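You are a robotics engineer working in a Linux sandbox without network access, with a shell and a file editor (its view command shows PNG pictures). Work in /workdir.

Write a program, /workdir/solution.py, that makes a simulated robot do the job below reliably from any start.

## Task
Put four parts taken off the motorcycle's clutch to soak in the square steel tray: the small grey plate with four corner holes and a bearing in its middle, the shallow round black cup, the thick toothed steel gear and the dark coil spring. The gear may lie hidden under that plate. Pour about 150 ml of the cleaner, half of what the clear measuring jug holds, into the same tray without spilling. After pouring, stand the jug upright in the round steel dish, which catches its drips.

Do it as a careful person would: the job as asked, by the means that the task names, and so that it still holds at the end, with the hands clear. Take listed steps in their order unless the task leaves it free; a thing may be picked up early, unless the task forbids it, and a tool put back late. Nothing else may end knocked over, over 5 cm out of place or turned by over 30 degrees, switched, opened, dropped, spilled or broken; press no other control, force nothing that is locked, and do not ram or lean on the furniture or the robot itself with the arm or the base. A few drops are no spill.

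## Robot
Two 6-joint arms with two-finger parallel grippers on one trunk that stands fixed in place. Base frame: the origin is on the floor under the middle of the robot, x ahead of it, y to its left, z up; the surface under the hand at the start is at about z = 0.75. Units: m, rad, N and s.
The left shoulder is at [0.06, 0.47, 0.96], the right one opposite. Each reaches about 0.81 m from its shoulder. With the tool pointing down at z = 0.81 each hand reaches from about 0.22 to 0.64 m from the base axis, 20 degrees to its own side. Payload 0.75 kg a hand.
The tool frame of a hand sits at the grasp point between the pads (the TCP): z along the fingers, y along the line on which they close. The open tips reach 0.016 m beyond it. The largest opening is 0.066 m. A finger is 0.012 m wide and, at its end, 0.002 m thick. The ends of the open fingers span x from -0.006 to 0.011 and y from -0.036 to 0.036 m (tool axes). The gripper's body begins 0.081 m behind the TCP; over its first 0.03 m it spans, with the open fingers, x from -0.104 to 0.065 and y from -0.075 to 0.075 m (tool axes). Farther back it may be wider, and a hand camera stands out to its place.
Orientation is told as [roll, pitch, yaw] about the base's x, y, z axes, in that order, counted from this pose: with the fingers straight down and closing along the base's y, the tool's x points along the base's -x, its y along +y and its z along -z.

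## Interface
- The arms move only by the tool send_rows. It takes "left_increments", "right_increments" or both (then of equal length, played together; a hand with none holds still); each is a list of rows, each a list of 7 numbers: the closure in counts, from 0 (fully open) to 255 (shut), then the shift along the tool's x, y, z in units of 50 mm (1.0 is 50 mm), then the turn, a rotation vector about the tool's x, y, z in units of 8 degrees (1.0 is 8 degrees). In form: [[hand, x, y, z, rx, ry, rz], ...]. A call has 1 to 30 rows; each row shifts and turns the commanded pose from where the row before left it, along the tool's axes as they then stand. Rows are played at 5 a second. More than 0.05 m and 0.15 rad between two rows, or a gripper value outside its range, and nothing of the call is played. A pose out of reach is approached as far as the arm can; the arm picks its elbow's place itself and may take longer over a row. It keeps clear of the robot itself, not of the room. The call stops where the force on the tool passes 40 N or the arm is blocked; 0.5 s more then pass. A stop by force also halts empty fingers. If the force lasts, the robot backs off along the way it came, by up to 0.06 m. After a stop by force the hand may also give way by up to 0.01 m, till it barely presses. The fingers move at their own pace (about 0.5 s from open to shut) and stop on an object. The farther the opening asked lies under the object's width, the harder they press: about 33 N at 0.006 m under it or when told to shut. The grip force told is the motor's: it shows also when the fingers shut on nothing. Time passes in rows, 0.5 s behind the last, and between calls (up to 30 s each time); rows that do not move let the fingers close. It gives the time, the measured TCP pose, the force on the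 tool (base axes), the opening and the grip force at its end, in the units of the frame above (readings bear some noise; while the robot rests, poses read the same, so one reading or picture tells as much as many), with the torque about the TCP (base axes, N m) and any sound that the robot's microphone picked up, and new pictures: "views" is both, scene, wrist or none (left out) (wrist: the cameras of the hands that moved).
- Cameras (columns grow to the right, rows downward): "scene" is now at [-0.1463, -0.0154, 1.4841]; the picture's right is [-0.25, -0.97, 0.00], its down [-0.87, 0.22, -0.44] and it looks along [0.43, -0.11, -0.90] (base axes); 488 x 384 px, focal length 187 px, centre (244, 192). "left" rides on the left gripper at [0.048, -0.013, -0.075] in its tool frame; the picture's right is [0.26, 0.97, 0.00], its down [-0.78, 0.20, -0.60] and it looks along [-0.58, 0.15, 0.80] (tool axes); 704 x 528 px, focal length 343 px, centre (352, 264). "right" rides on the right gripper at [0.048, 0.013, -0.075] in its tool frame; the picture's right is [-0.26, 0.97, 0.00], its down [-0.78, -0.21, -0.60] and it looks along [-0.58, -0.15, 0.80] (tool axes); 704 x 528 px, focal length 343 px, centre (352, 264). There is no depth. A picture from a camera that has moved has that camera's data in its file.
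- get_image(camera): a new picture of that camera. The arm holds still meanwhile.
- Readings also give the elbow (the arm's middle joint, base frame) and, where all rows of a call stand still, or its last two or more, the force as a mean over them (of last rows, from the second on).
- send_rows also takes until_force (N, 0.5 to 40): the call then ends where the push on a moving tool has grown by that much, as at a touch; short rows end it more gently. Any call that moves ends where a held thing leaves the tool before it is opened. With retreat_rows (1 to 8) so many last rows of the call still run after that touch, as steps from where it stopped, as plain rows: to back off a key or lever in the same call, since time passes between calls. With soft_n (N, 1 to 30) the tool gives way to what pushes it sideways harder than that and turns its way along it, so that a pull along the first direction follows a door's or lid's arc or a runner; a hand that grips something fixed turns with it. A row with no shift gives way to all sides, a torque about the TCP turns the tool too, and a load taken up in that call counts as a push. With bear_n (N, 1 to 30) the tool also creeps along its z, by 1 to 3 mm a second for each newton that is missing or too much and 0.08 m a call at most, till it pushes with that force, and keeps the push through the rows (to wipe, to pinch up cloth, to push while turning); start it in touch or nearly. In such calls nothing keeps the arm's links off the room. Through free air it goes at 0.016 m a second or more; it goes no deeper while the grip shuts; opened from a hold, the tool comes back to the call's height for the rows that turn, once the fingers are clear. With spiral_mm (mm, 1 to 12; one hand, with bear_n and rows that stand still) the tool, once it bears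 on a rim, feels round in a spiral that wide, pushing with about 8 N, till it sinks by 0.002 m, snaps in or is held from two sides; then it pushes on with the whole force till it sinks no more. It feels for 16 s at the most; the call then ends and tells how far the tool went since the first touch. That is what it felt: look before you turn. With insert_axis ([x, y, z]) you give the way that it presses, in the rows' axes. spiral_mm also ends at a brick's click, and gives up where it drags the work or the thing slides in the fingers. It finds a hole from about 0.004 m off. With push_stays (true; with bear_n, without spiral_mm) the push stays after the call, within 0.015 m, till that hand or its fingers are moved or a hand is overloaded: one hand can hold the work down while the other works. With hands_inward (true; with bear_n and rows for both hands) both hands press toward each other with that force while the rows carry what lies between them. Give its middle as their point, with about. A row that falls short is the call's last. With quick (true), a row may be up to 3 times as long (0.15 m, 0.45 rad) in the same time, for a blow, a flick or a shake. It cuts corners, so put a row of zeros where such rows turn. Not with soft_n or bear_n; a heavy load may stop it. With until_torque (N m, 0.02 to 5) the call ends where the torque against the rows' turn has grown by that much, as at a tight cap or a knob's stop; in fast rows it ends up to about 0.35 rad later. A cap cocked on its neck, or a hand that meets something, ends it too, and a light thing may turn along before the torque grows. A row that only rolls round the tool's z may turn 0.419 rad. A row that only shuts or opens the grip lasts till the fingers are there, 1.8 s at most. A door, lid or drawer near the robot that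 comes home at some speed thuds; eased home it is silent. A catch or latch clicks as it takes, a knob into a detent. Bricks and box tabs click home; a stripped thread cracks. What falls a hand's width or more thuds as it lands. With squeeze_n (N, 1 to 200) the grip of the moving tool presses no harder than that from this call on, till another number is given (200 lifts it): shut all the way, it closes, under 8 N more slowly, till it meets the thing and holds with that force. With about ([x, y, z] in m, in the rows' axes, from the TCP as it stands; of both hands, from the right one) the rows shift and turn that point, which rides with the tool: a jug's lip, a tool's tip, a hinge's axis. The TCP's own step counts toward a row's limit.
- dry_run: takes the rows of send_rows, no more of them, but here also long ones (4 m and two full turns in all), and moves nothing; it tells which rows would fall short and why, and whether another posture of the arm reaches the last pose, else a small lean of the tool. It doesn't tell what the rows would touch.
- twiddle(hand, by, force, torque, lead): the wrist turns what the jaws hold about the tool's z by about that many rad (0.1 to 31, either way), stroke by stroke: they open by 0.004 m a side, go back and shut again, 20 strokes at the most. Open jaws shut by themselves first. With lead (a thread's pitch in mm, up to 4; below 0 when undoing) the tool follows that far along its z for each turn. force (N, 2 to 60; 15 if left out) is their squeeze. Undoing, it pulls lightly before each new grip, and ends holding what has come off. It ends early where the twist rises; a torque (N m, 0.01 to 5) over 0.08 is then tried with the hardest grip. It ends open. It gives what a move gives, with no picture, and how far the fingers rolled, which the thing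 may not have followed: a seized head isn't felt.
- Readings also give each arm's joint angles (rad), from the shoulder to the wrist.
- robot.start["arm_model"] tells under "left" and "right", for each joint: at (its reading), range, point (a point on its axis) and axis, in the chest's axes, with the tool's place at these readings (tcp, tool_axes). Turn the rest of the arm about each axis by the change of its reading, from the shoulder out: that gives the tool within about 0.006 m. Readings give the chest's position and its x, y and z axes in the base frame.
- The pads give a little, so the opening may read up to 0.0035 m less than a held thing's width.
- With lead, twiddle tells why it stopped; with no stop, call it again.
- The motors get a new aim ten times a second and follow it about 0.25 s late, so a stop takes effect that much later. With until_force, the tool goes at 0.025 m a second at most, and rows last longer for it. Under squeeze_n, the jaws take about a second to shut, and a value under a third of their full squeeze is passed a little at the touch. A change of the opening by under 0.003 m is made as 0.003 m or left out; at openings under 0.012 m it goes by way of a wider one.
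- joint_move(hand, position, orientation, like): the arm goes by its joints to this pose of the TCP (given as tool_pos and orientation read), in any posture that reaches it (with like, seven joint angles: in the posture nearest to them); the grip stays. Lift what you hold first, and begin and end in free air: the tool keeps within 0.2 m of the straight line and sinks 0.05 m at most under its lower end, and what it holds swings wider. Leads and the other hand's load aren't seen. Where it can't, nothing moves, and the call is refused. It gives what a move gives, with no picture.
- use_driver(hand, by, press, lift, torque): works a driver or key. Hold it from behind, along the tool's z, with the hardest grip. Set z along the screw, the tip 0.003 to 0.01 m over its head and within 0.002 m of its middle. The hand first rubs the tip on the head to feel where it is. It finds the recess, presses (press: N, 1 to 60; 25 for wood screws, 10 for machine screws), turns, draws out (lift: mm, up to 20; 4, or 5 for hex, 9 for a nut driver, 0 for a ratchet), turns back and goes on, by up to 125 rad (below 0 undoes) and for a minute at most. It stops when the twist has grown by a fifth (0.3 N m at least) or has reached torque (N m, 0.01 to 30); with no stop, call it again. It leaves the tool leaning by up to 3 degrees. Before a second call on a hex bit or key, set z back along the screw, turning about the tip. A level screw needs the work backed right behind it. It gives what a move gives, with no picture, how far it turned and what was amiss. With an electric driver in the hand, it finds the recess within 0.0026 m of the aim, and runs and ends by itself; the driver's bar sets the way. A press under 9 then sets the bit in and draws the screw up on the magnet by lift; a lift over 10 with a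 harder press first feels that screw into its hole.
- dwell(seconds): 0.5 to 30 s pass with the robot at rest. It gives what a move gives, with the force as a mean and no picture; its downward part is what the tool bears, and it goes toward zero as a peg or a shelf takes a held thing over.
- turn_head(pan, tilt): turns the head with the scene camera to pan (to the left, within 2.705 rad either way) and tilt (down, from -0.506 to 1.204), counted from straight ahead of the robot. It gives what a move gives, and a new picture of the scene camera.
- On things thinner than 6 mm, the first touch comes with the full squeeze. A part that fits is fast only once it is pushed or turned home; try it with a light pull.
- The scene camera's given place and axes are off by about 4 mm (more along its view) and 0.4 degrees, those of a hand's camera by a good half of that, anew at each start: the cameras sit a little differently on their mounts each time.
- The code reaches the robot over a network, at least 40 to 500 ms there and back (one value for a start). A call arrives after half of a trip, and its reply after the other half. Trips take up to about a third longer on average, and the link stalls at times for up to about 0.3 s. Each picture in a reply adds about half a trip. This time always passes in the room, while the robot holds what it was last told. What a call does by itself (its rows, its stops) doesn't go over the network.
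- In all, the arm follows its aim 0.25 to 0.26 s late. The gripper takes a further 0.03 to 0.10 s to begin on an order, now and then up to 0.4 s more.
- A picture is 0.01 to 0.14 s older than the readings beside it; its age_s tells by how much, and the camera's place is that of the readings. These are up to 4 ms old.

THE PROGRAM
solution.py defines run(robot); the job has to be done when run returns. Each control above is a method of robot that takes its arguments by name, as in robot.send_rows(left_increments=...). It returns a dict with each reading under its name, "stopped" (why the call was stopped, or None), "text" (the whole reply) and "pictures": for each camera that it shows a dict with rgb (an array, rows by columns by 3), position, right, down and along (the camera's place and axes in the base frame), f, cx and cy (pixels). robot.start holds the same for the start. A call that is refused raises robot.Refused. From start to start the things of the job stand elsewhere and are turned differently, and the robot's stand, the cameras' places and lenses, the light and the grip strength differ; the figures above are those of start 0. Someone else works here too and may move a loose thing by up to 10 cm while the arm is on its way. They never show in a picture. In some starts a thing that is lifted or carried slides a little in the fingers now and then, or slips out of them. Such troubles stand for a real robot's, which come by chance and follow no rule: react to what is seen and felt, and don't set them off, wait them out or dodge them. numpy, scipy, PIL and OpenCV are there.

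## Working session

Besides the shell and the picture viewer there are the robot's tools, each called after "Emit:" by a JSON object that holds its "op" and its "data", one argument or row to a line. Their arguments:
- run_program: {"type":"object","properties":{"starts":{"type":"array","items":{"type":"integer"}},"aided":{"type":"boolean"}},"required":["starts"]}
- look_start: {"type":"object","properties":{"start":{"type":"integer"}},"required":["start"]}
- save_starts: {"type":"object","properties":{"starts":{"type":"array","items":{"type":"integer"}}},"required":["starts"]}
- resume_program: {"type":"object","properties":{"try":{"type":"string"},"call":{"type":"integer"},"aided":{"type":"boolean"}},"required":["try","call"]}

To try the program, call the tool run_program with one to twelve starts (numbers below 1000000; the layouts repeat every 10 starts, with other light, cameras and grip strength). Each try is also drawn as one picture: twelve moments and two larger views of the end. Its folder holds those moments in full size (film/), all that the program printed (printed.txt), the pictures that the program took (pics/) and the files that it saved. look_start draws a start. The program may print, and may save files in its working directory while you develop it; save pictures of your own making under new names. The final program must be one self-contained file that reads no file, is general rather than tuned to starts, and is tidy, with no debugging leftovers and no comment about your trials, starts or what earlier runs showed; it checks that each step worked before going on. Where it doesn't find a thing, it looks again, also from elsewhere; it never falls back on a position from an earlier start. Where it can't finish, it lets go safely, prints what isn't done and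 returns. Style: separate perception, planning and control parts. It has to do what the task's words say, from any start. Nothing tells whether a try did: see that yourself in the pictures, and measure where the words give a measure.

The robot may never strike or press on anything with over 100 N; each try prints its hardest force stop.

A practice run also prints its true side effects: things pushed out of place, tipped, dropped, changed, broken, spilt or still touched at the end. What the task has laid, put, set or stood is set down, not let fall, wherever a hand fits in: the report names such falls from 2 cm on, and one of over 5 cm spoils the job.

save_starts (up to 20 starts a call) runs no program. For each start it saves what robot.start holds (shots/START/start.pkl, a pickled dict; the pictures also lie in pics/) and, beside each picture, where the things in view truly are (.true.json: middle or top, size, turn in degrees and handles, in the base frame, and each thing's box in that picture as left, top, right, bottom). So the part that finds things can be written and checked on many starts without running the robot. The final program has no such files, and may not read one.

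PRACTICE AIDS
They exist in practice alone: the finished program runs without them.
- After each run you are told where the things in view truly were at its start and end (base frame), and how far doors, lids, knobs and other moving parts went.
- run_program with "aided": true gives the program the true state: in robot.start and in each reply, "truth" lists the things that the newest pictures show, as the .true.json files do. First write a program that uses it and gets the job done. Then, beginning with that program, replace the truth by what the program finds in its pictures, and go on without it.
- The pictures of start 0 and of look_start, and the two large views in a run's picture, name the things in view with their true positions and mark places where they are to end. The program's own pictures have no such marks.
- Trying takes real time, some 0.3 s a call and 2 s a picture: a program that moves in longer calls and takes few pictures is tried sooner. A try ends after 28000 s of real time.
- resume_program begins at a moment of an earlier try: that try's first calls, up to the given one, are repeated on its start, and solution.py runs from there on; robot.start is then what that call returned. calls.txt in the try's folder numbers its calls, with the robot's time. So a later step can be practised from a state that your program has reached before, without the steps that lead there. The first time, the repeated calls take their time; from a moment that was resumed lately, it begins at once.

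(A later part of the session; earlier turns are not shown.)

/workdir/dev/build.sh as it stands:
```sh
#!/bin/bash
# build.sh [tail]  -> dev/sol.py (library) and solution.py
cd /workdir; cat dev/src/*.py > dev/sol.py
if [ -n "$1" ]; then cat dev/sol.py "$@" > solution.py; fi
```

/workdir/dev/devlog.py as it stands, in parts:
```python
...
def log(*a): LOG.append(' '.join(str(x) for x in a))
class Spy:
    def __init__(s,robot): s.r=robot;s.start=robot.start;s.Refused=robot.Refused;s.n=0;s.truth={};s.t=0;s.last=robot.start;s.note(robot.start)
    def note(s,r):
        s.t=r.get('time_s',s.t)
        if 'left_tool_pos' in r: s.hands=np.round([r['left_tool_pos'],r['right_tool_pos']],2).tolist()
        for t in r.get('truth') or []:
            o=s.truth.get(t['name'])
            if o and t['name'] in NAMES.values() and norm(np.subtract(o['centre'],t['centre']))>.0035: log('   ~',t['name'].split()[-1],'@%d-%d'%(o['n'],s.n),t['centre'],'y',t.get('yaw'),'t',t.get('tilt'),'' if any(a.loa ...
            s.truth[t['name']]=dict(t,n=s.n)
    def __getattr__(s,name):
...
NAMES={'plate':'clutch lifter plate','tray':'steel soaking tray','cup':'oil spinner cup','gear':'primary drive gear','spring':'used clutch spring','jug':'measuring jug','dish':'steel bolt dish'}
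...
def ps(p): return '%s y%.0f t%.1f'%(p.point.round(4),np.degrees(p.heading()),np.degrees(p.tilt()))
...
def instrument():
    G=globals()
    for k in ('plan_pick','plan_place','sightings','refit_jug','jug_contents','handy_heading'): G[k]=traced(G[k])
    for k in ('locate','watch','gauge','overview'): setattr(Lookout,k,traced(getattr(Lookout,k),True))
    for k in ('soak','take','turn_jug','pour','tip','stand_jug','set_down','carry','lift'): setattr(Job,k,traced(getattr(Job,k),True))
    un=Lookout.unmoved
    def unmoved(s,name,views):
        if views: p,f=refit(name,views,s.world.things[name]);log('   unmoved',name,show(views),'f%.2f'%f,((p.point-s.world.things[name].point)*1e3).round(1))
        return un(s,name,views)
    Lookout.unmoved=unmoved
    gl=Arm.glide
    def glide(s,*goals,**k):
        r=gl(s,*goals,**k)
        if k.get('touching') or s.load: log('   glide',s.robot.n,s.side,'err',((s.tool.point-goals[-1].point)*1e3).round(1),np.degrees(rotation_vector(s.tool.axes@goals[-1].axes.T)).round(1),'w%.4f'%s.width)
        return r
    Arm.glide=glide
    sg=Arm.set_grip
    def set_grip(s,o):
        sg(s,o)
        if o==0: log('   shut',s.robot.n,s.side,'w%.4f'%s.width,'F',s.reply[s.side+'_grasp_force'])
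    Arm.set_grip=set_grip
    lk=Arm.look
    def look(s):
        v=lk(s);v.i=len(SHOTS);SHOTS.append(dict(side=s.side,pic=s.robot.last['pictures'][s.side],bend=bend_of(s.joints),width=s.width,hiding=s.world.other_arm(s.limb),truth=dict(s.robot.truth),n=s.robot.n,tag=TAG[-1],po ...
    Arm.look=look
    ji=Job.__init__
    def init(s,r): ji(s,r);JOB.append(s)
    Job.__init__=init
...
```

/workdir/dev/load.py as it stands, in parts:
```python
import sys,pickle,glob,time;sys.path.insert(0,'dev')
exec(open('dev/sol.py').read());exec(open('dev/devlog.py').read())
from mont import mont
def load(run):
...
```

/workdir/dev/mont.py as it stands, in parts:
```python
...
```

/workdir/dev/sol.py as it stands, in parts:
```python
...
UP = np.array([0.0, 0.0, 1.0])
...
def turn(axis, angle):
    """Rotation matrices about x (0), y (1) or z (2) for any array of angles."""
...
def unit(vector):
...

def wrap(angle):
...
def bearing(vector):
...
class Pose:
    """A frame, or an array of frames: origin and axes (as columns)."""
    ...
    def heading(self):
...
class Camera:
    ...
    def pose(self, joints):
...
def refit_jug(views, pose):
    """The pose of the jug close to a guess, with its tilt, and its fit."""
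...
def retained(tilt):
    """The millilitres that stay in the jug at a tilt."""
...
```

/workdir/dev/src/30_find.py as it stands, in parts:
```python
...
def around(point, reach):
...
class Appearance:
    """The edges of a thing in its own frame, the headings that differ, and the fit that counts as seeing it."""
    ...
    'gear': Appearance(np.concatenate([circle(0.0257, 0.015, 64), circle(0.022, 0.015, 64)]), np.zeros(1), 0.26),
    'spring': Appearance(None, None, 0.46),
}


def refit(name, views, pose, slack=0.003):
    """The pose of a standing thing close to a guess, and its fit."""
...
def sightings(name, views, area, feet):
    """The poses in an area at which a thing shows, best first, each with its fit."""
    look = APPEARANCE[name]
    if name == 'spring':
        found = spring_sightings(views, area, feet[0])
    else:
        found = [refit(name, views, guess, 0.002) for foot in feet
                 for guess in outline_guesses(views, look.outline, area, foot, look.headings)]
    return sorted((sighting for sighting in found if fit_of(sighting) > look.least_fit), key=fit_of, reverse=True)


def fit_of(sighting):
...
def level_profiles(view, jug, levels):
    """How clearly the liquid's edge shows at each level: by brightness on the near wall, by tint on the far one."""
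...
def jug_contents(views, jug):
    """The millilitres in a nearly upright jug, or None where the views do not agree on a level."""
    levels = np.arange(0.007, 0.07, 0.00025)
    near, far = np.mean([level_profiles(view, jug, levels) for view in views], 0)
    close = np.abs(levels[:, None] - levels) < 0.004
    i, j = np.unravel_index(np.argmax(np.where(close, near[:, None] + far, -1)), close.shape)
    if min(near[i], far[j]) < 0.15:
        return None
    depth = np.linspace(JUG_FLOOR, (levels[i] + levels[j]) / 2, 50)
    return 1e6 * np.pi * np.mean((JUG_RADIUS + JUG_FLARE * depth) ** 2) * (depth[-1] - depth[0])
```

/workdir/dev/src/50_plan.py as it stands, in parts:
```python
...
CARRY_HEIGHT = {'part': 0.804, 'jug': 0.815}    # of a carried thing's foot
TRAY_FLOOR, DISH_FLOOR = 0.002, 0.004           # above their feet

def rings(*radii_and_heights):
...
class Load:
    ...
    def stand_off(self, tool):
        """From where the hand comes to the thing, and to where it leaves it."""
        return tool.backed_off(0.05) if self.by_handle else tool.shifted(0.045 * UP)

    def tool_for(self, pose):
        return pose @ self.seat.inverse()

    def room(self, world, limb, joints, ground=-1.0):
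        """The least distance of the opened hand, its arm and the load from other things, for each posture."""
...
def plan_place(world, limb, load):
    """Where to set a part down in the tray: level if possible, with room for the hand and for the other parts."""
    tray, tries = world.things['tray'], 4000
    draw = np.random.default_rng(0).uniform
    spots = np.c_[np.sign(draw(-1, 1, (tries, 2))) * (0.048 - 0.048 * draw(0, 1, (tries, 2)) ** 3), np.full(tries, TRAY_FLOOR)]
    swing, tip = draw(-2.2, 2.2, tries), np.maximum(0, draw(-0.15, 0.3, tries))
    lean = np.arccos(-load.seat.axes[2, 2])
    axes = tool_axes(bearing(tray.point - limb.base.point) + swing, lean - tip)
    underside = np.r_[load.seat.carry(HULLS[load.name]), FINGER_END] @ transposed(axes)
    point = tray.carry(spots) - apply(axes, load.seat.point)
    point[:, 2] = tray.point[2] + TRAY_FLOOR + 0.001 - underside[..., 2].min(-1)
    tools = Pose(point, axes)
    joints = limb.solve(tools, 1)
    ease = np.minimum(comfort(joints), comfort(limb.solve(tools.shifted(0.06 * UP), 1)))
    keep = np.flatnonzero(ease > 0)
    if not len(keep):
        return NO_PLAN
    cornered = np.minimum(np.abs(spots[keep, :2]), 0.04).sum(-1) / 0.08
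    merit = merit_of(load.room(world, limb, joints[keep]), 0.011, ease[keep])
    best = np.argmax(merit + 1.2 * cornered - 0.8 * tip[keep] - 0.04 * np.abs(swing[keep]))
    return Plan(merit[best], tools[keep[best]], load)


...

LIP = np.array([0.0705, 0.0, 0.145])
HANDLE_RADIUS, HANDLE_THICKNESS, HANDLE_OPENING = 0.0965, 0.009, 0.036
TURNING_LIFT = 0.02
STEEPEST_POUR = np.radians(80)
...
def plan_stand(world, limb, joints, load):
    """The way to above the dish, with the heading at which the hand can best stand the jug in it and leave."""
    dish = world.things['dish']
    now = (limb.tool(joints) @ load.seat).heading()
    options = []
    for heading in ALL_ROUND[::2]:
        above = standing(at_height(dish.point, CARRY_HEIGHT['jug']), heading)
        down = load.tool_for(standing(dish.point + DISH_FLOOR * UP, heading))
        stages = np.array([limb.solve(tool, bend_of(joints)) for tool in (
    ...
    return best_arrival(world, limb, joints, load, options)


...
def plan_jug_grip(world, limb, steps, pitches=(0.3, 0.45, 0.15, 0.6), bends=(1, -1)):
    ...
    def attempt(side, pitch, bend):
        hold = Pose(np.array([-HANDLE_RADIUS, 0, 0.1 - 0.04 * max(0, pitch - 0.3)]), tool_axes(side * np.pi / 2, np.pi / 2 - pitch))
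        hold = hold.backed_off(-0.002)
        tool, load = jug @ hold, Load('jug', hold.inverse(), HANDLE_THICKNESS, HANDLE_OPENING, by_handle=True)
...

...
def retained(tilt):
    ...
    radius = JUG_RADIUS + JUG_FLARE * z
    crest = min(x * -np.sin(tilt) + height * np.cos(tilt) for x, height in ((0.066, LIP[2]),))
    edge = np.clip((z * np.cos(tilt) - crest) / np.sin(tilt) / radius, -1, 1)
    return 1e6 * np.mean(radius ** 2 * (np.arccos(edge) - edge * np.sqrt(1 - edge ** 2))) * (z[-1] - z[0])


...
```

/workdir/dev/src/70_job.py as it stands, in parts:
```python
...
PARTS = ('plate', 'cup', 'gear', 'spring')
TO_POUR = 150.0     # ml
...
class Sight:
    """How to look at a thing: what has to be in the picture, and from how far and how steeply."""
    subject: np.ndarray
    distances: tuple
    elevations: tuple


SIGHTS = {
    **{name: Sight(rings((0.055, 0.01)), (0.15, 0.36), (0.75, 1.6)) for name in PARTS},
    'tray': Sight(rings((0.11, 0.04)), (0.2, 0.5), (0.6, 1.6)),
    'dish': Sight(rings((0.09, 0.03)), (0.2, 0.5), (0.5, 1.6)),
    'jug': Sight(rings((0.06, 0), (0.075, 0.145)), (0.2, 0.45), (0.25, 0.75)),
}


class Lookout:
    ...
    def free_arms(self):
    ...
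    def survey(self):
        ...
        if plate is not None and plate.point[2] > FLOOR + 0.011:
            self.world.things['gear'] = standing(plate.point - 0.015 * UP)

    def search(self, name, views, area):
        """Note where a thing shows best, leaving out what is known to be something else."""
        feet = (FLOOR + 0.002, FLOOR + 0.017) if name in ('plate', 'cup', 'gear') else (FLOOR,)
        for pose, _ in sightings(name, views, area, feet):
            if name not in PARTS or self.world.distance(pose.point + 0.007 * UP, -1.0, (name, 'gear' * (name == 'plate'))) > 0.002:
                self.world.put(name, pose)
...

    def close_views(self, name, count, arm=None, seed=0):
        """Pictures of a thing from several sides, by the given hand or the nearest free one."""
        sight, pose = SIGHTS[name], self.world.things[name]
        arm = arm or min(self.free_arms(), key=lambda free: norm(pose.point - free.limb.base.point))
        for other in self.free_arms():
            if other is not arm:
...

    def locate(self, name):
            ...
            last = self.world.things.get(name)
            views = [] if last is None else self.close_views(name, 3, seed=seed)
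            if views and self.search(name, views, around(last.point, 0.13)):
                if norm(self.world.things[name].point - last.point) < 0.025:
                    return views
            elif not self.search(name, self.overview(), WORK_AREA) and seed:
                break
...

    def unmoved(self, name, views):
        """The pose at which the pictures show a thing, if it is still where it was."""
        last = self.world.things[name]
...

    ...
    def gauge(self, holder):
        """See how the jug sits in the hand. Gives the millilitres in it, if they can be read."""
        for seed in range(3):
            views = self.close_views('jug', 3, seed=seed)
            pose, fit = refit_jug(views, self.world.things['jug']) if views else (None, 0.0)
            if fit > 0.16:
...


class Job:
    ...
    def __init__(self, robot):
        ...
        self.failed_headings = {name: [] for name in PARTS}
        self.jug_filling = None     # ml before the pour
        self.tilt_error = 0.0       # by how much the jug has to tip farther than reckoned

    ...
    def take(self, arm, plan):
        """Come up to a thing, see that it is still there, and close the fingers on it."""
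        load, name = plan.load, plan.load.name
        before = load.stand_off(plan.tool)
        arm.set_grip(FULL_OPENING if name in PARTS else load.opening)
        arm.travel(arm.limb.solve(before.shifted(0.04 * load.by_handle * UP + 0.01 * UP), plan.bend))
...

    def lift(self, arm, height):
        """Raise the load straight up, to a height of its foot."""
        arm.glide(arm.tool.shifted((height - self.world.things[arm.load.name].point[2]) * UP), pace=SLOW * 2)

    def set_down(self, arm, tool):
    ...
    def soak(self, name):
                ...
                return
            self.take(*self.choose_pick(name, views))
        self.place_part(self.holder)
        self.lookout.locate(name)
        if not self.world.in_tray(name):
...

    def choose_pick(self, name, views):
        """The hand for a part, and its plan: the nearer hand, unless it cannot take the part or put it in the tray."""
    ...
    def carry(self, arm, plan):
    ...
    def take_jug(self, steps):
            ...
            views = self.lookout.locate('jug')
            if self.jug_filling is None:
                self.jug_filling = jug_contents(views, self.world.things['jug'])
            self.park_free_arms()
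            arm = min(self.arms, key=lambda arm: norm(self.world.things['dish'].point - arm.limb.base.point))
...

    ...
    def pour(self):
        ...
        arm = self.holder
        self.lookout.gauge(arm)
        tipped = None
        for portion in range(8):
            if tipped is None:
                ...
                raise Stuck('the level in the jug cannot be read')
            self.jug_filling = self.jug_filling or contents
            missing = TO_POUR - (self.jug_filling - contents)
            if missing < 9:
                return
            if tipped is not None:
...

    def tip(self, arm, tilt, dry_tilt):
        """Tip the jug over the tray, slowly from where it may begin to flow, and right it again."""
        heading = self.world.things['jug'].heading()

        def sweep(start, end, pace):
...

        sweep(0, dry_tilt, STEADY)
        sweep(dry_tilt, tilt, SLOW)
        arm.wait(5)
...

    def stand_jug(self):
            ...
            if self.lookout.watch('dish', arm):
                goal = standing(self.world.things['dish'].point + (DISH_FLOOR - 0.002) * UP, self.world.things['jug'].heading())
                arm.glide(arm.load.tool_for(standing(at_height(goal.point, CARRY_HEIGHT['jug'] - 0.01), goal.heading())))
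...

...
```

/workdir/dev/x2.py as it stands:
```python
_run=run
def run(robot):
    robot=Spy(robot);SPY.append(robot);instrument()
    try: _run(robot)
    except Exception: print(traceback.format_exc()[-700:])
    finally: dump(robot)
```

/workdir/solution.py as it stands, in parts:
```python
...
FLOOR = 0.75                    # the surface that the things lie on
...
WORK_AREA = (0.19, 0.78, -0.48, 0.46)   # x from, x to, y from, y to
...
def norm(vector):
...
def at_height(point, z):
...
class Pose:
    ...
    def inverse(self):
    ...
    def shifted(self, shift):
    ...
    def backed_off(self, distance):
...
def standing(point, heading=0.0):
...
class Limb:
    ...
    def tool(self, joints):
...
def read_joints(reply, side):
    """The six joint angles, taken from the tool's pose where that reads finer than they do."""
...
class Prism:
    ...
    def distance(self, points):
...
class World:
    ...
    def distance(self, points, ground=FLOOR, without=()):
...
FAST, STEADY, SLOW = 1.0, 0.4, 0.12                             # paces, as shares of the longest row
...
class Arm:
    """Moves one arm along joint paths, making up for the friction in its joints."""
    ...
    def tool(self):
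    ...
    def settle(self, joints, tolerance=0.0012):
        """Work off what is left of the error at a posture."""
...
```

View /workdir/out/a.png

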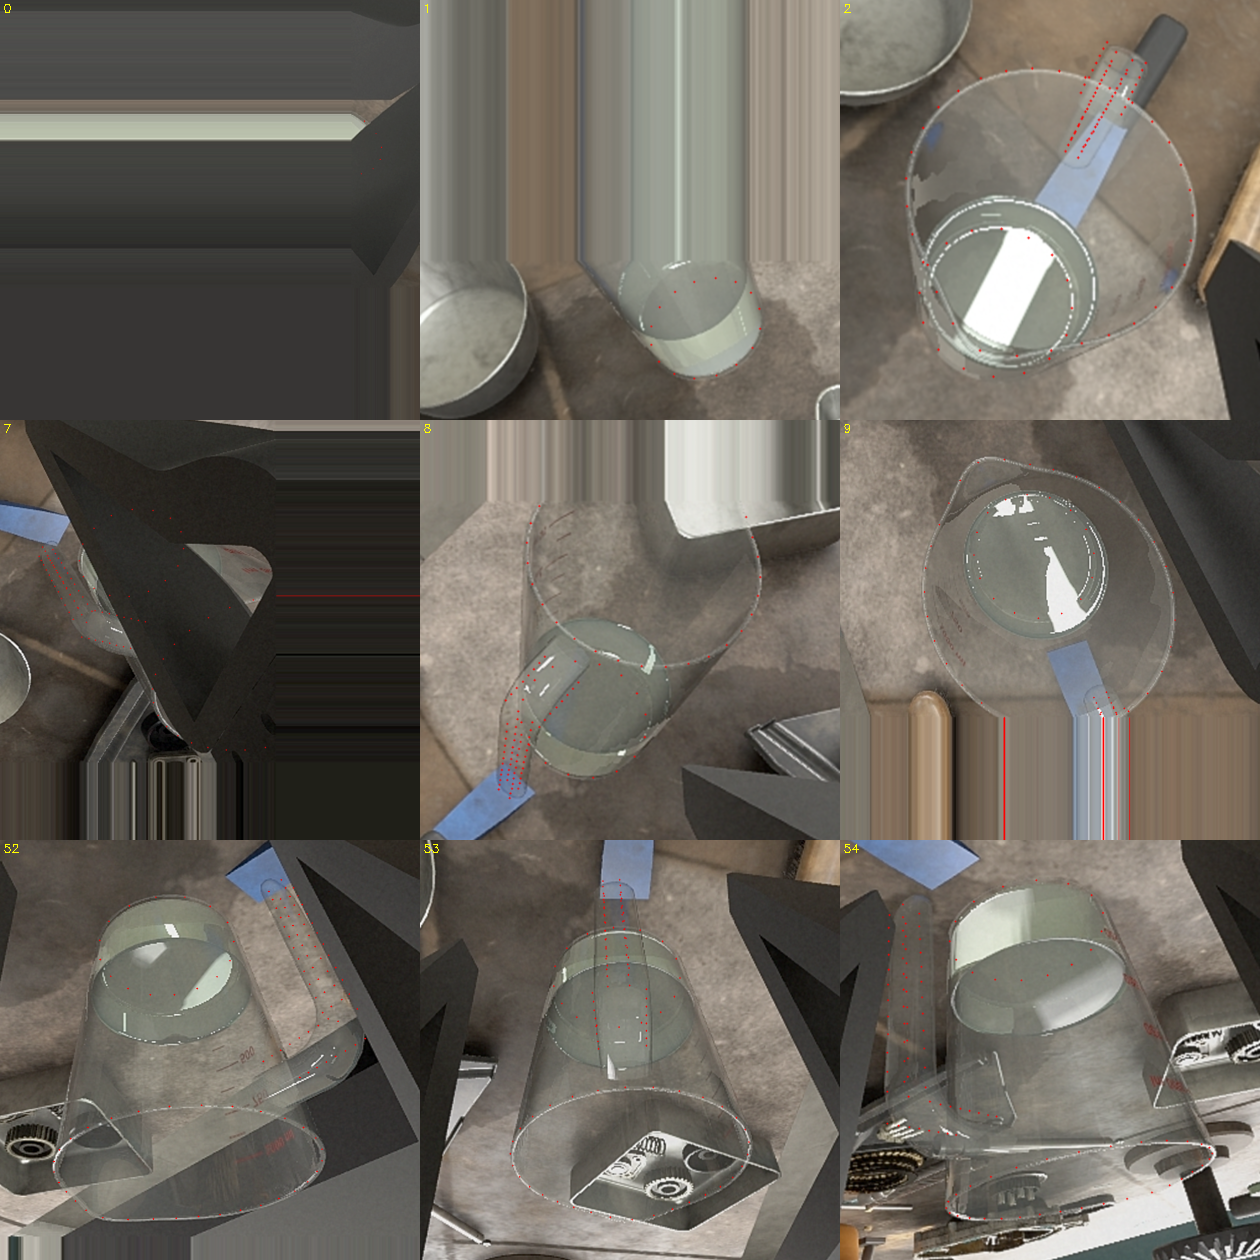

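```bash
cd /workdir; cat > dev/v2.py <<'E'
exec(open('dev/load.py').read())
print([(a,round(retained(np.radians(a)))) for a in range(54,72)])
V=load('runs/012_start0')
print(V[60].truth['measuring jug'])
for i in (56,59,63,67,70):
    vs=V[i:i+3];p0=Pose(*vs[0].shot['things']['jug']);t=vs[-1].truth['measuring jug']
    p,f=refit_jug(vs,p0)
    loc=turn(2,-p.heading())@p.axes[:,2]
    print(i,'true tilt',t.get('tilt'),'yaw',t['yaw']+180,'est',ps(p),'fwd/side',np.degrees(loc[:2]).round(1),'f%.2f'%f,[round(float(np.arcsin(unit(v.pose.point-p.point-.07*UP)[2])),2) for v in vs],[round(float(np.degrees(wrap(bearing(v.pose.point-p.point)-p.heading())))) for v in vs])
E
python3 dev/v2.py; grep '~' runs/012_start0/log.txt | grep jug | cut -c1-120 | head -20; ls runs/012_start0/film
```

```text
[(54, 414), (55, 391), (56, 368), (57, 345), (58, 323), (59, 302), (60, 281), (61, 260), (62, 240), (63, 221), (64, 202), (65, 184), (66, 167), (67, 150), (68, 134), (69, 119), (70, 104), (71, 90)]
{'name': 'measuring jug', 'centre': [0.38, 0.065, 0.884], 'size': [0.173, 0.12, 0.145], 'yaw': -70.0, 'tilt': 1, 'foot_top_z': [0.81, 0.959], 'handles': [[0.407, -0.011, 0.893]], 'n': 232}
56 true tilt 4 yaw 95.0 est [ 0.3793 -0.0954  0.8033] y95 t3.9 fwd/side [ 3.7 -1. ] f0.33 [0.6, 0.39, 0.75] [25, 58, 52]
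59 true tilt 1 yaw 110.0 est [0.3736 0.076  0.8124] y108 t1.4 fwd/side [ 1. -1.] f0.27 [0.6, 0.47, 0.58] [23, -37, -13]
63 true tilt 3 yaw 110.0 est [0.3679 0.0697 0.8086] y111 t3.2 fwd/side [ 2.5 -2. ] f0.27 [0.6, 0.47, 0.7] [18, -41, -9]
67 true tilt 5 yaw 111.0 est [0.3645 0.0792 0.8214] y109 t5.5 fwd/side [-0.2 -5.5] f0.25 [0.61, 0.48, 0.55] [20, -40, -16]
70 true tilt 1 yaw 63.0 est [ 0.5616 -0.2166  0.8169] y66 t1.4 fwd/side [0.7 1.2] f0.33 [0.24, 0.24, 0.6] [44, 69, 41]
   ~ measuring jug [0.389, -0.102, 0.823] @ 219 -> [0.381, -0.106, 0.874] @ 220 yaw -85.0 tilt 4
   ~ measuring jug [0.382, -0.105, 0.878] @ 227 -> [0.38, 0.063, 0.884] @ 228 yaw -70.0 tilt 1
   ~ measuring jug [0.38, 0.065, 0.884] @ 237 -> [0.382, 0.044, 0.919] @ 238 yaw -69.0 tilt 51
   ~ measuring jug [0.382, 0.044, 0.919] @ 238 -> [0.379, 0.05, 0.912] @ 239 yaw -68.0 tilt 64
   ~ measuring jug [0.379, 0.051, 0.913] @ 240 -> [0.383, 0.038, 0.912] @ 241 yaw -70.0 tilt 33
   ~ measuring jug [0.383, 0.038, 0.912] @ 241 -> [0.374, 0.061, 0.884] @ 242 yaw -70.0 tilt 3
   ~ measuring jug [0.373, 0.059, 0.878] @ 251 -> [0.389, 0.051, 0.917] @ 252 yaw -70.0 tilt 25
   ~ measuring jug [0.388, 0.051, 0.916] @ 253 -> [0.385, 0.058, 0.91] @ 254 yaw -71.0 tilt 66
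   ~ measuring jug [0.385, 0.059, 0.91] @ 255 -> [0.386, 0.047, 0.921] @ 256 yaw -70.0 tilt 33
   ~ measuring jug [0.386, 0.047, 0.921] @ 256 -> [0.377, 0.069, 0.895] @ 257 yaw -69.0 tilt 5
   ~ measuring jug [0.376, 0.067, 0.89] @ 264 -> [0.553, -0.226, 0.889] @ 265 yaw -117.0 tilt 1
   ~ measuring jug [0.555, -0.226, 0.889] @ 274 -> [0.551, -0.23, 0.875] @ 275 yaw -117.0 tilt 1
   ~ measuring jug [0.551, -0.23, 0.875] @ 275 -> [0.552, -0.23, 0.844] @ 276 yaw -117.0 tilt 1
   ~ measuring jug [0.552, -0.23, 0.844] @ 276 -> [0.553, -0.227, 0.827] @ 277 yaw -117.0 tilt 1
00_0s.png
01_30s.png
02_61s.png
03_113s.png
04_145s.png
05_187s.png
06_244s.png
07_312s.png
08_395s.png
09_470s.png
10_585s.png
11_713s.png
```

```bash
cd /workdir; python3 - <<'E'
import re
def sub(f,a,b):
    p='dev/src/'+f if not f.startswith('dev/') else f;s=open(p).read();assert s.count(a)==1,(f,a,s.count(a));open(p,'w').write(s.replace(a,b))
# perception
sub('30_find.py','''    return sorted((sighting for sighting in found if fit_of(sighting) > look.least_fit), key=fit_of, reverse=True)
''','''    found = [(pose, fit) for pose, fit in found if fit > look.least_fit]
    if name in LOOKALIKES:
        found = [(pose, fit) for pose, fit in found if fit > fit_of(refit(LOOKALIKES[name], views, pose))]
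    return sorted(found, key=fit_of, reverse=True)
''')
sub('30_find.py','''    'spring': Appearance(None, None, 0.46),
}
''','''    'spring': Appearance(None, None, 0.46),
}
LOOKALIKES = {'cup': 'gear', 'gear': 'cup'}
''')
sub('30_find.py','''    levels = np.arange(0.007, 0.07, 0.00025)
    near, far = np.mean([level_profiles(view, jug, levels) for view in views], 0)
''','''    levels = np.arange(0.007, 0.07, 0.00025)
    from_the_side = [view for view in views if unit(view.pose.point - jug.point - 0.07 * UP)[2] < 0.73]
    if not from_the_side:
        return None
    near, far = np.mean([level_profiles(view, jug, levels) for view in from_the_side], 0)
''')
# planning
sub('50_plan.py','''TRAY_FLOOR, DISH_FLOOR = 0.002, 0.004           # above their feet''','''TRAY_FLOOR = DISH_FLOOR = FLOOR + 0.0035''')
sub('50_plan.py','''np.full(tries, TRAY_FLOOR)]''','''np.zeros(tries)]''')
sub('50_plan.py','''tray.point[2] + TRAY_FLOOR + 0.001 - underside''','''TRAY_FLOOR + 0.0005 - underside''')
sub('50_plan.py','''standing(dish.point + DISH_FLOOR * UP, heading))''','''standing(at_height(dish.point, DISH_FLOOR), heading))''')
sub('50_plan.py','''        """From where the hand comes to the thing, and to where it leaves it."""
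        return tool.backed_off(0.05) if self.by_handle else tool.shifted(0.045 * UP)
''','''        """From where the hand comes to the thing, and to where it leaves it."""
        return tool.backed_off(0.055) if self.by_handle else tool.shifted(0.045 * UP)

    def outlook(self, tool):
        """Where the hand stops on its way to the thing, with the thing in front of its camera."""
        return self.stand_off(tool) if self.by_handle else tool.backed_off(0.035).shifted(0.02 * UP)
''')
sub('50_plan.py','''[-HANDLE_RADIUS, 0, 0.1 - 0.04 * max(0, pitch - 0.3)]''','''[-HANDLE_RADIUS, 0, 0.094 - 0.04 * max(0, pitch - 0.3)]''')
sub('50_plan.py','''hold = hold.backed_off(-0.002)''','''hold = hold.backed_off(-0.009)''')
sub('50_plan.py','''    crest = min(x * -np.sin(tilt) + height * np.cos(tilt) for x, height in ((0.066, LIP[2]),))
''','''    crest = LIP[2] * np.cos(tilt) - SPOUT_REACH * np.sin(tilt)
''')
sub('50_plan.py','''LIP = np.array([0.0705, 0.0, 0.145])
''','''LIP = np.array([0.0705, 0.0, 0.145])
SPOUT_REACH = 0.066             # from the jug's axis to where the liquid runs over
''')
# job
sub('70_job.py','''    """How to look at a thing: what has to be in the picture, and from how far and how steeply."""
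    subject: np.ndarray
''','''    """How to look at a thing: what has to be in the picture, and from how far and how steeply."""
    subject: np.ndarray
''')
sub('70_job.py','''    'jug': Sight(rings((0.06, 0), (0.075, 0.145)), (0.2, 0.45), (0.25, 0.75)),
}
''','''    'jug': Sight(rings((0.06, 0), (0.075, 0.145)), (0.2, 0.45), (0.25, 0.75)),
}
JUG_FROM_ABOVE = Sight(rings((0.085, 0.145)), (0.15, 0.35), (0.85, 1.6))
''')
sub('70_job.py','''            self.world.things['gear'] = standing(plate.point - 0.015 * UP)
''','''            self.world.things['gear'] = standing(plate.point - 0.015 * UP)
        else:
            self.search('gear', views, WORK_AREA)
''')
sub('70_job.py','''(name, 'gear' * (name == 'plate'))) > 0.002''','''(name,)) > 0.002''')
sub('70_job.py','''    def close_views(self, name, count, arm=None, seed=0):
        """Pictures of a thing from several sides, by the given hand or the nearest free one."""
        sight, pose = SIGHTS[name], self.world.things[name]
        arm = arm or min(self.free_arms(), key=lambda free: norm(pose.point - free.limb.base.point))
''','''    def close_views(self, name, sight, count, seed=0):
        """Pictures of a thing from several sides, by the nearest free hand."""
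        pose = self.world.things[name]
        arm = min(self.free_arms(), key=lambda free: norm(pose.point - free.limb.base.point))
''')
sub('70_job.py','''            views = [] if last is None else self.close_views(name, 3, seed=seed)
            if views and self.search(name, views, around(last.point, 0.13)):
                if norm(self.world.things[name].point - last.point) < 0.025:
                    return views
''','''            views = [] if last is None else self.close_views(name, SIGHTS[name], 3, seed)
            if views and name == 'jug':
                views += self.close_views(name, JUG_FROM_ABOVE, 2, seed)
            if views and self.search(name, views, around(last.point, 0.13)):
                if norm(self.world.things[name].point - last.point) < 0.025:
                    return views
''')
sub('70_job.py','''    def unmoved(self, name, views):
''','''    def note_neighbours(self, name, views):
        """Bring up to date the parts that lie open to view beside a part."""
        things = self.world.things
        for other in PARTS:
            if other != name and other in things and norm(things[other].point - things[name].point) < 0.08:
                if self.world.distance(things[other].point + 0.022 * UP, -1.0, (other,)) > 0.002:
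                    self.search(other, views, around(things[other].point, 0.025))

    def unmoved(self, name, views):
''')
sub('70_job.py','''self.close_views('jug', 3, seed=seed)
            pose, fit''','''self.close_views('jug', SIGHTS['jug'], 3, seed)
            pose, fit''')
sub('70_job.py','''        before = load.stand_off(plan.tool)
        arm.set_grip(FULL''','''        before = load.outlook(plan.tool)
        arm.set_grip(FULL''')
sub('70_job.py','''        arm.glide(arm.tool.shifted((height - self.world.things[arm.load.name].point[2]) * UP), pace=SLOW * 2)
''','''        goal = arm.tool.shifted((height - self.world.things[arm.load.name].point[2]) * UP)
        arm.settle(arm.glide(goal, pace=SLOW * 2), 0.004)
''')
sub('70_job.py','''                return
            self.take(*self.choose_pick(name, views))
''','''                return
            self.lookout.note_neighbours(name, views)
            self.take(*self.choose_pick(name, views))
''')
sub('70_job.py','''standing(self.world.things['dish'].point + (DISH_FLOOR - 0.002) * UP, self''','''standing(at_height(self.world.things['dish'].point, DISH_FLOOR - 0.002), self''')
sub('70_job.py','''        self.jug_filling = None     # ml before the pour
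''','''        self.full_readings = []     # ml in the jug before anything is poured
        self.pouring_begun = False
''')
sub('70_job.py','''            if self.jug_filling is None:
                self.jug_filling = jug_contents(views, self.world.things['jug'])
''','''            self.note_contents(jug_contents(views, self.world.things['jug']))
''')
sub('70_job.py','''        self.lookout.gauge(arm)
        tipped = None
''','''        self.note_contents(self.lookout.gauge(arm))
        tipped = None
''')
sub('70_job.py','''            self.jug_filling = self.jug_filling or contents
            missing = TO_POUR - (self.jug_filling - contents)
            if missing < 9:
''','''            self.note_contents(contents)
            missing = TO_POUR - (np.median(self.full_readings) - contents)
            if missing < 8:
''')
sub('70_job.py','''    def tip(self, arm, tilt, dry_tilt):
''','''    def note_contents(self, contents):
        if contents is not None and not self.pouring_begun:
            self.full_readings.append(contents)

    def tip(self, arm, tilt, dry_tilt):
''')
sub('70_job.py','''        sweep(0, dry_tilt, STEADY)
''','''        self.pouring_begun = True
        sweep(0, dry_tilt, STEADY)
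''')
# dev log: slides in the hand
sub('dev/devlog.py','''            if o and t['name'] in NAMES.values() and norm(np.subtract(o['centre'],t['centre']))>.0035: log('   ~',t['name'].split()[-1],'@%d-%d'%(o['n'],s.n),t['centre'],'y',t.get('yaw'),'t',t.get('tilt'),'' if any(a.load and NAMES[a.load.name]==t['name'] for j in JOB for a in j.arms) else 'FREE from %s'%o['centre'])
''','''            held=[a for j in JOB for a in j.arms if a.load and NAMES[a.load.name]==t['name']]
            if held and 'left_tool_pos' in r:
                a=held[0];seat=a.limb.tool(read_joints(r,a.side)).inverse().carry(np.array([t['centre']],float))[0];last=s.seat.get(t['name'])
                if last is None or norm(seat-last)>.003: log('   ~seat',t['name'].split()[-1],s.n,(seat*1e3).round(0),'t',t.get('tilt'),'w%.4f'%r[a.side+'_width']);s.seat[t['name']]=seat
            elif not held:
                s.seat.pop(t['name'],0)
                if o and norm(np.subtract(o['centre'],t['centre']))>.0035: log('   ~FREE',t['name'],'@%d-%d'%(o['n'],s.n),o['centre'],'->',t['centre'],'y',t.get('yaw'),'t',t.get('tilt'),s.hands)
''')
sub('dev/devlog.py','''s.truth={};s.t=0''','''s.truth={};s.seat={};s.t=0''')
sub('dev/devlog.py','''    sg=Arm.set_grip
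''','''    wt=Arm.wait
    def wait(s,sec):
        wt(s,sec);t=s.robot.truth.get(NAMES['jug'],{});log('   tipped',ps(s.world.things['jug']),'true',t.get('tilt'),t.get('centre'),t.get('foot_top_z'))
    Arm.wait=wait
    sg=Arm.set_grip
''')
E
dev/build.sh dev/devlog.py dev/x2.py; python3 -c "import ast;ast.parse(open('solution.py').read())"
```

```text
(no output)
```

Emit:
{"op": "run_program", "data": {
  "starts": [1,2,3,5],
  "aided": true
}}

```text
start 1: the program ran to its end; ended at 747 s after 286 calls; force stops 0; side effects: spilled 6 ml or g; something was spilt; picture: runs/014_start1/film.png
truly, at the start (base frame, m): clutch lifter plate middle [0.632, 0.116, 0.774], turned -112.0 degrees; steel soaking tray middle [0.365, 0.188, 0.77], turned 167.0 degrees; oil spinner cup middle [0.585, 0.094, 0.76], turned -90.0 degrees; primary drive gear middle [0.639, 0.129, 0.76], turned -90.0 degrees; used clutch spring middle [0.572, 0.25, 0.759], turned -90.0 degrees; measuring jug middle [0.389, -0.05, 0.822], turned -90.0 degrees; steel bolt dish middle [0.548, -0.2, 0.766], turned -83.0 degrees; wire brush middle [0.265, -0.22, 0.77], turned 88.0 degrees; blue plastic scraper middle [0.374, -0.194, 0.761], turned 85.0 degrees; small washer middle [0.683, -0.175, 0.751], turned -90.0 degrees; black side panel middle [0.653, 0.101, 0.762], turned -90.0 degrees
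truly, at the end (base frame, m): clutch lifter plate middle [0.412, 0.213, 0.76], turned -61.0 degrees; steel soaking tray middle [0.365, 0.188, 0.77], turned 167.0 degrees; oil spinner cup middle [0.335, 0.15, 0.761], turned 158.0 degrees; primary drive gear middle [0.404, 0.15, 0.761], turned -90.0 degrees; used clutch spring middle [0.33, 0.229, 0.763], turned 89.0 degrees; measuring jug middle [0.542, -0.21, 0.826], turned -111.0 degrees; steel bolt dish middle [0.548, -0.2, 0.766], turned -83.0 degrees; blue plastic scraper middle [0.374, -0.194, 0.761], turned 85.0 degrees; oily grey rag middle [0.29, -0.5, 0.758], its own corners [[0.351, -0.423, 0.751], [0.385, -0.512, 0.751], [0.261, -0.606, 0.751], [0.201, -0.489, 0.749]], 72% lying open; wire brush middle [0.265, -0.22, 0.77], turned 88.0 degrees; new friction plate middle [0.515, -0.448, 0.76], turned -57.0 degrees; new friction plate middle [0.515, -0.447, 0.757], turned -68.0 degrees; new friction plate middle [0.515, -0.446, 0.754], turned -79.0 degrees; new friction plate middle [0.515, -0.445, 0.751], turned -90.0 degrees; low round stool middle [0.566, 0.603, 0.833], turned -90.0 degrees
Done.

start 2: the program ran to its end; ended at 978 s after 440 calls; force stops 5, the hardest at 40 N; side effects: none; picture: runs/014_start2/film.png
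truly, at the start (base frame, m): clutch lifter plate middle [0.582, 0.066, 0.774], turned -112.0 degrees; steel soaking tray middle [0.312, 0.25, 0.77], turned -4.0 degrees; oil spinner cup middle [0.535, 0.044, 0.76], turned -90.0 degrees; primary drive gear middle [0.589, 0.079, 0.76], turned -90.0 degrees; used clutch spring middle [0.522, 0.2, 0.759], turned -90.0 degrees; measuring jug middle [0.288, -0.021, 0.822], turned 101.0 degrees; steel bolt dish middle [0.513, -0.224, 0.766], turned 91.0 degrees; wire brush middle [0.215, -0.27, 0.77], turned 88.0 degrees; blue plastic scraper middle [0.324, -0.244, 0.761], turned 85.0 degrees; socket extension bar middle [0.594, 0.252, 0.763], turned -90.0 degrees; small nut middle [0.554, 0.393, 0.752], turned -80.0 degrees; low round stool middle [0.516, 0.553, 0.833], turned -90.0 degrees; steel socket middle [0.631, 0.122, 0.764], turned -163.0 degrees; short steel bar middle [0.656, 0.206, 0.755], turned -90.0 degrees; black side panel middle [0.603, 0.051, 0.762], turned -90.0 degrees; clutch flange bolt middle [0.636, 0.071, 0.758], turned 56.0 degrees
truly, at the end (base frame, m): clutch lifter plate middle [0.282, 0.216, 0.76], turned 149.0 degrees; steel soaking tray middle [0.312, 0.25, 0.77], turned -4.0 degrees; oil spinner cup middle [0.351, 0.271, 0.761], turned -77.0 degrees; primary drive gear middle [0.274, 0.279, 0.761], turned -55.0 degrees; measuring jug middle [0.523, -0.237, 0.826], turned -60.0 degrees; steel bolt dish middle [0.513, -0.224, 0.766], turned 91.0 degrees; blue plastic scraper middle [0.324, -0.244, 0.761], turned 85.0 degrees; low round stool middle [0.516, 0.553, 0.833], turned -90.0 degrees; wire brush middle [0.215, -0.27, 0.77], turned 88.0 degrees; new friction plate middle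 [0.465, -0.498, 0.76], turned -57.0 degrees; new friction plate middle [0.465, -0.497, 0.757], turned -68.0 degrees; new friction plate middle [0.465, -0.496, 0.754], turned -79.0 degrees; new friction plate middle [0.465, -0.495, 0.751], turned -90.0 degrees; oily grey rag middle [0.24, -0.55, 0.758], its own corners [[0.301, -0.473, 0.751], [0.335, -0.562, 0.751], [0.211, -0.656, 0.751], [0.151, -0.539, 0.749]], 72% lying open
soak cup: the cup has left the hand
pour : stopped in row 7 (right hand): the force on the tool passed its limit at 40 N (the readings are from after the stop); the commanded pose is now the measured one
pour : stopped in row 7 (right hand): the force on the tool passed its limit at 40 N (the readings are from after the stop); the commanded pose is now the measured one
pour : stopped in row 6 (right hand): the force on the tool passed its limit at 40 N (the readings are from after the stop); the commanded pose is now the measured one
pour : stopped in row 7 (right hand): the force on the tool passed its limit at 40 N (the readings are from after the stop); the commanded pose is now the measured one
pour : stopped in row 8 (right hand): the force on the tool passed its limit at 40 N (the readings are from after the stop); the commanded pose is now the measured one
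Not done: the cleaner is not poured

start 3: the program ran to its end; ended at 647 s after 280 calls; force stops 0; side effects: none; picture: runs/014_start3/film.png
truly, at the start (base frame, m): clutch lifter plate middle [0.632, 0.066, 0.774], turned -112.0 degrees; steel soaking tray middle [0.34, 0.181, 0.77], turned -103.0 degrees; oil spinner cup middle [0.585, 0.044, 0.76], turned -90.0 degrees; primary drive gear middle [0.639, 0.079, 0.76], turned -90.0 degrees; used clutch spring middle [0.572, 0.2, 0.759], turned -90.0 degrees; measuring jug middle [0.389, -0.1, 0.822], turned -90.0 degrees; steel bolt dish middle [0.54, -0.17, 0.766], turned -90.0 degrees; wire brush middle [0.265, -0.27, 0.77], turned 88.0 degrees; blue plastic scraper middle [0.374, -0.244, 0.761], turned 85.0 degrees
truly, at the end (base frame, m): clutch lifter plate middle [0.382, 0.211, 0.76], turned -48.0 degrees; steel soaking tray middle [0.34, 0.181, 0.77], turned -103.0 degrees; oil spinner cup middle [0.355, 0.137, 0.761], turned -162.0 degrees; primary drive gear middle [0.288, 0.168, 0.761], turned 133.0 degrees; measuring jug middle [0.535, -0.182, 0.826], turned -103.0 degrees; steel bolt dish middle [0.54, -0.17, 0.766], turned -90.0 degrees; blue plastic scraper middle [0.374, -0.244, 0.761], turned 85.0 degrees; wire brush middle [0.265, -0.27, 0.77], turned 88.0 degrees; oily grey rag middle [0.29, -0.55, 0.758], its own corners [[0.351, -0.473, 0.751], [0.385, -0.562, 0.751], [0.261, -0.656, 0.751], [0.201, -0.539, 0.749]], 72% lying open; low round stool middle [0.566, 0.553, 0.833], turned -90.0 degrees; new friction plate middle [0.515, -0.498, 0.76], turned -57.0 degrees; new friction plate middle [0.515, -0.497, 0.757], turned -68.0 degrees; new friction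 plate middle [0.515, -0.496, 0.754], turned -79.0 degrees; new friction plate middle [0.515, -0.495, 0.751], turned -90.0 degrees
Done.

start 5: the program ran to its end; ended at 986 s after 395 calls; force stops 1, the hardest at 40 N; side effects: none; picture: runs/014_start5/film.png
truly, at the start (base frame, m): clutch lifter plate middle [0.582, 0.066, 0.774], turned -112.0 degrees; steel soaking tray middle [0.321, 0.247, 0.77], turned 104.0 degrees; oil spinner cup middle [0.535, 0.044, 0.76], turned -90.0 degrees; primary drive gear middle [0.589, 0.079, 0.76], turned -90.0 degrees; used clutch spring middle [0.522, 0.2, 0.759], turned -90.0 degrees; measuring jug middle [0.281, 0.028, 0.822], turned 144.0 degrees; steel bolt dish middle [0.486, -0.257, 0.766], turned 138.0 degrees; wire brush middle [0.215, -0.27, 0.77], turned 88.0 degrees; blue plastic scraper middle [0.324, -0.244, 0.761], turned 85.0 degrees; socket extension bar middle [0.594, 0.252, 0.763], turned -90.0 degrees; small nut middle [0.554, 0.393, 0.752], turned -80.0 degrees; low round stool middle [0.516, 0.553, 0.833], turned -90.0 degrees
truly, at the end (base frame, m): clutch lifter plate middle [0.347, 0.282, 0.76], turned -63.0 degrees; steel soaking tray middle [0.321, 0.247, 0.77], turned 104.0 degrees; oil spinner cup middle [0.292, 0.222, 0.761], turned 146.0 degrees; primary drive gear middle [0.358, 0.207, 0.761], turned -132.0 degrees; measuring jug middle [0.481, -0.257, 0.826], turned -133.0 degrees; steel bolt dish middle [0.486, -0.257, 0.766], turned 138.0 degrees; blue plastic scraper middle [0.324, -0.244, 0.761], turned 85.0 degrees; low round stool middle [0.516, 0.553, 0.833], turned -90.0 degrees; wire brush middle [0.215, -0.27, 0.77], turned 88.0 degrees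; new friction plate middle [0.465, -0.498, 0.76], turned -57.0 degrees; new friction plate middle [0.465, -0.497, 0.757], turned -68.0 degrees; new friction plate middle [0.465, -0.496, 0.754], turned -79.0 degrees; new friction plate middle [0.465, -0.495, 0.751], turned -90.0 degrees; oily grey rag middle [0.24, -0.55, 0.758], its own corners [[0.301, -0.473, 0.751], [0.335, -0.562, 0.751], [0.211, -0.656, 0.751], [0.151, -0.539, 0.749]], 72% lying open
pour : stopped in row 14 (right hand): the force on the tool passed its limit at 40 N (the readings are from after the stop); the commanded pose is now the measured one
pour : the level in the jug cannot be read
Done.
```

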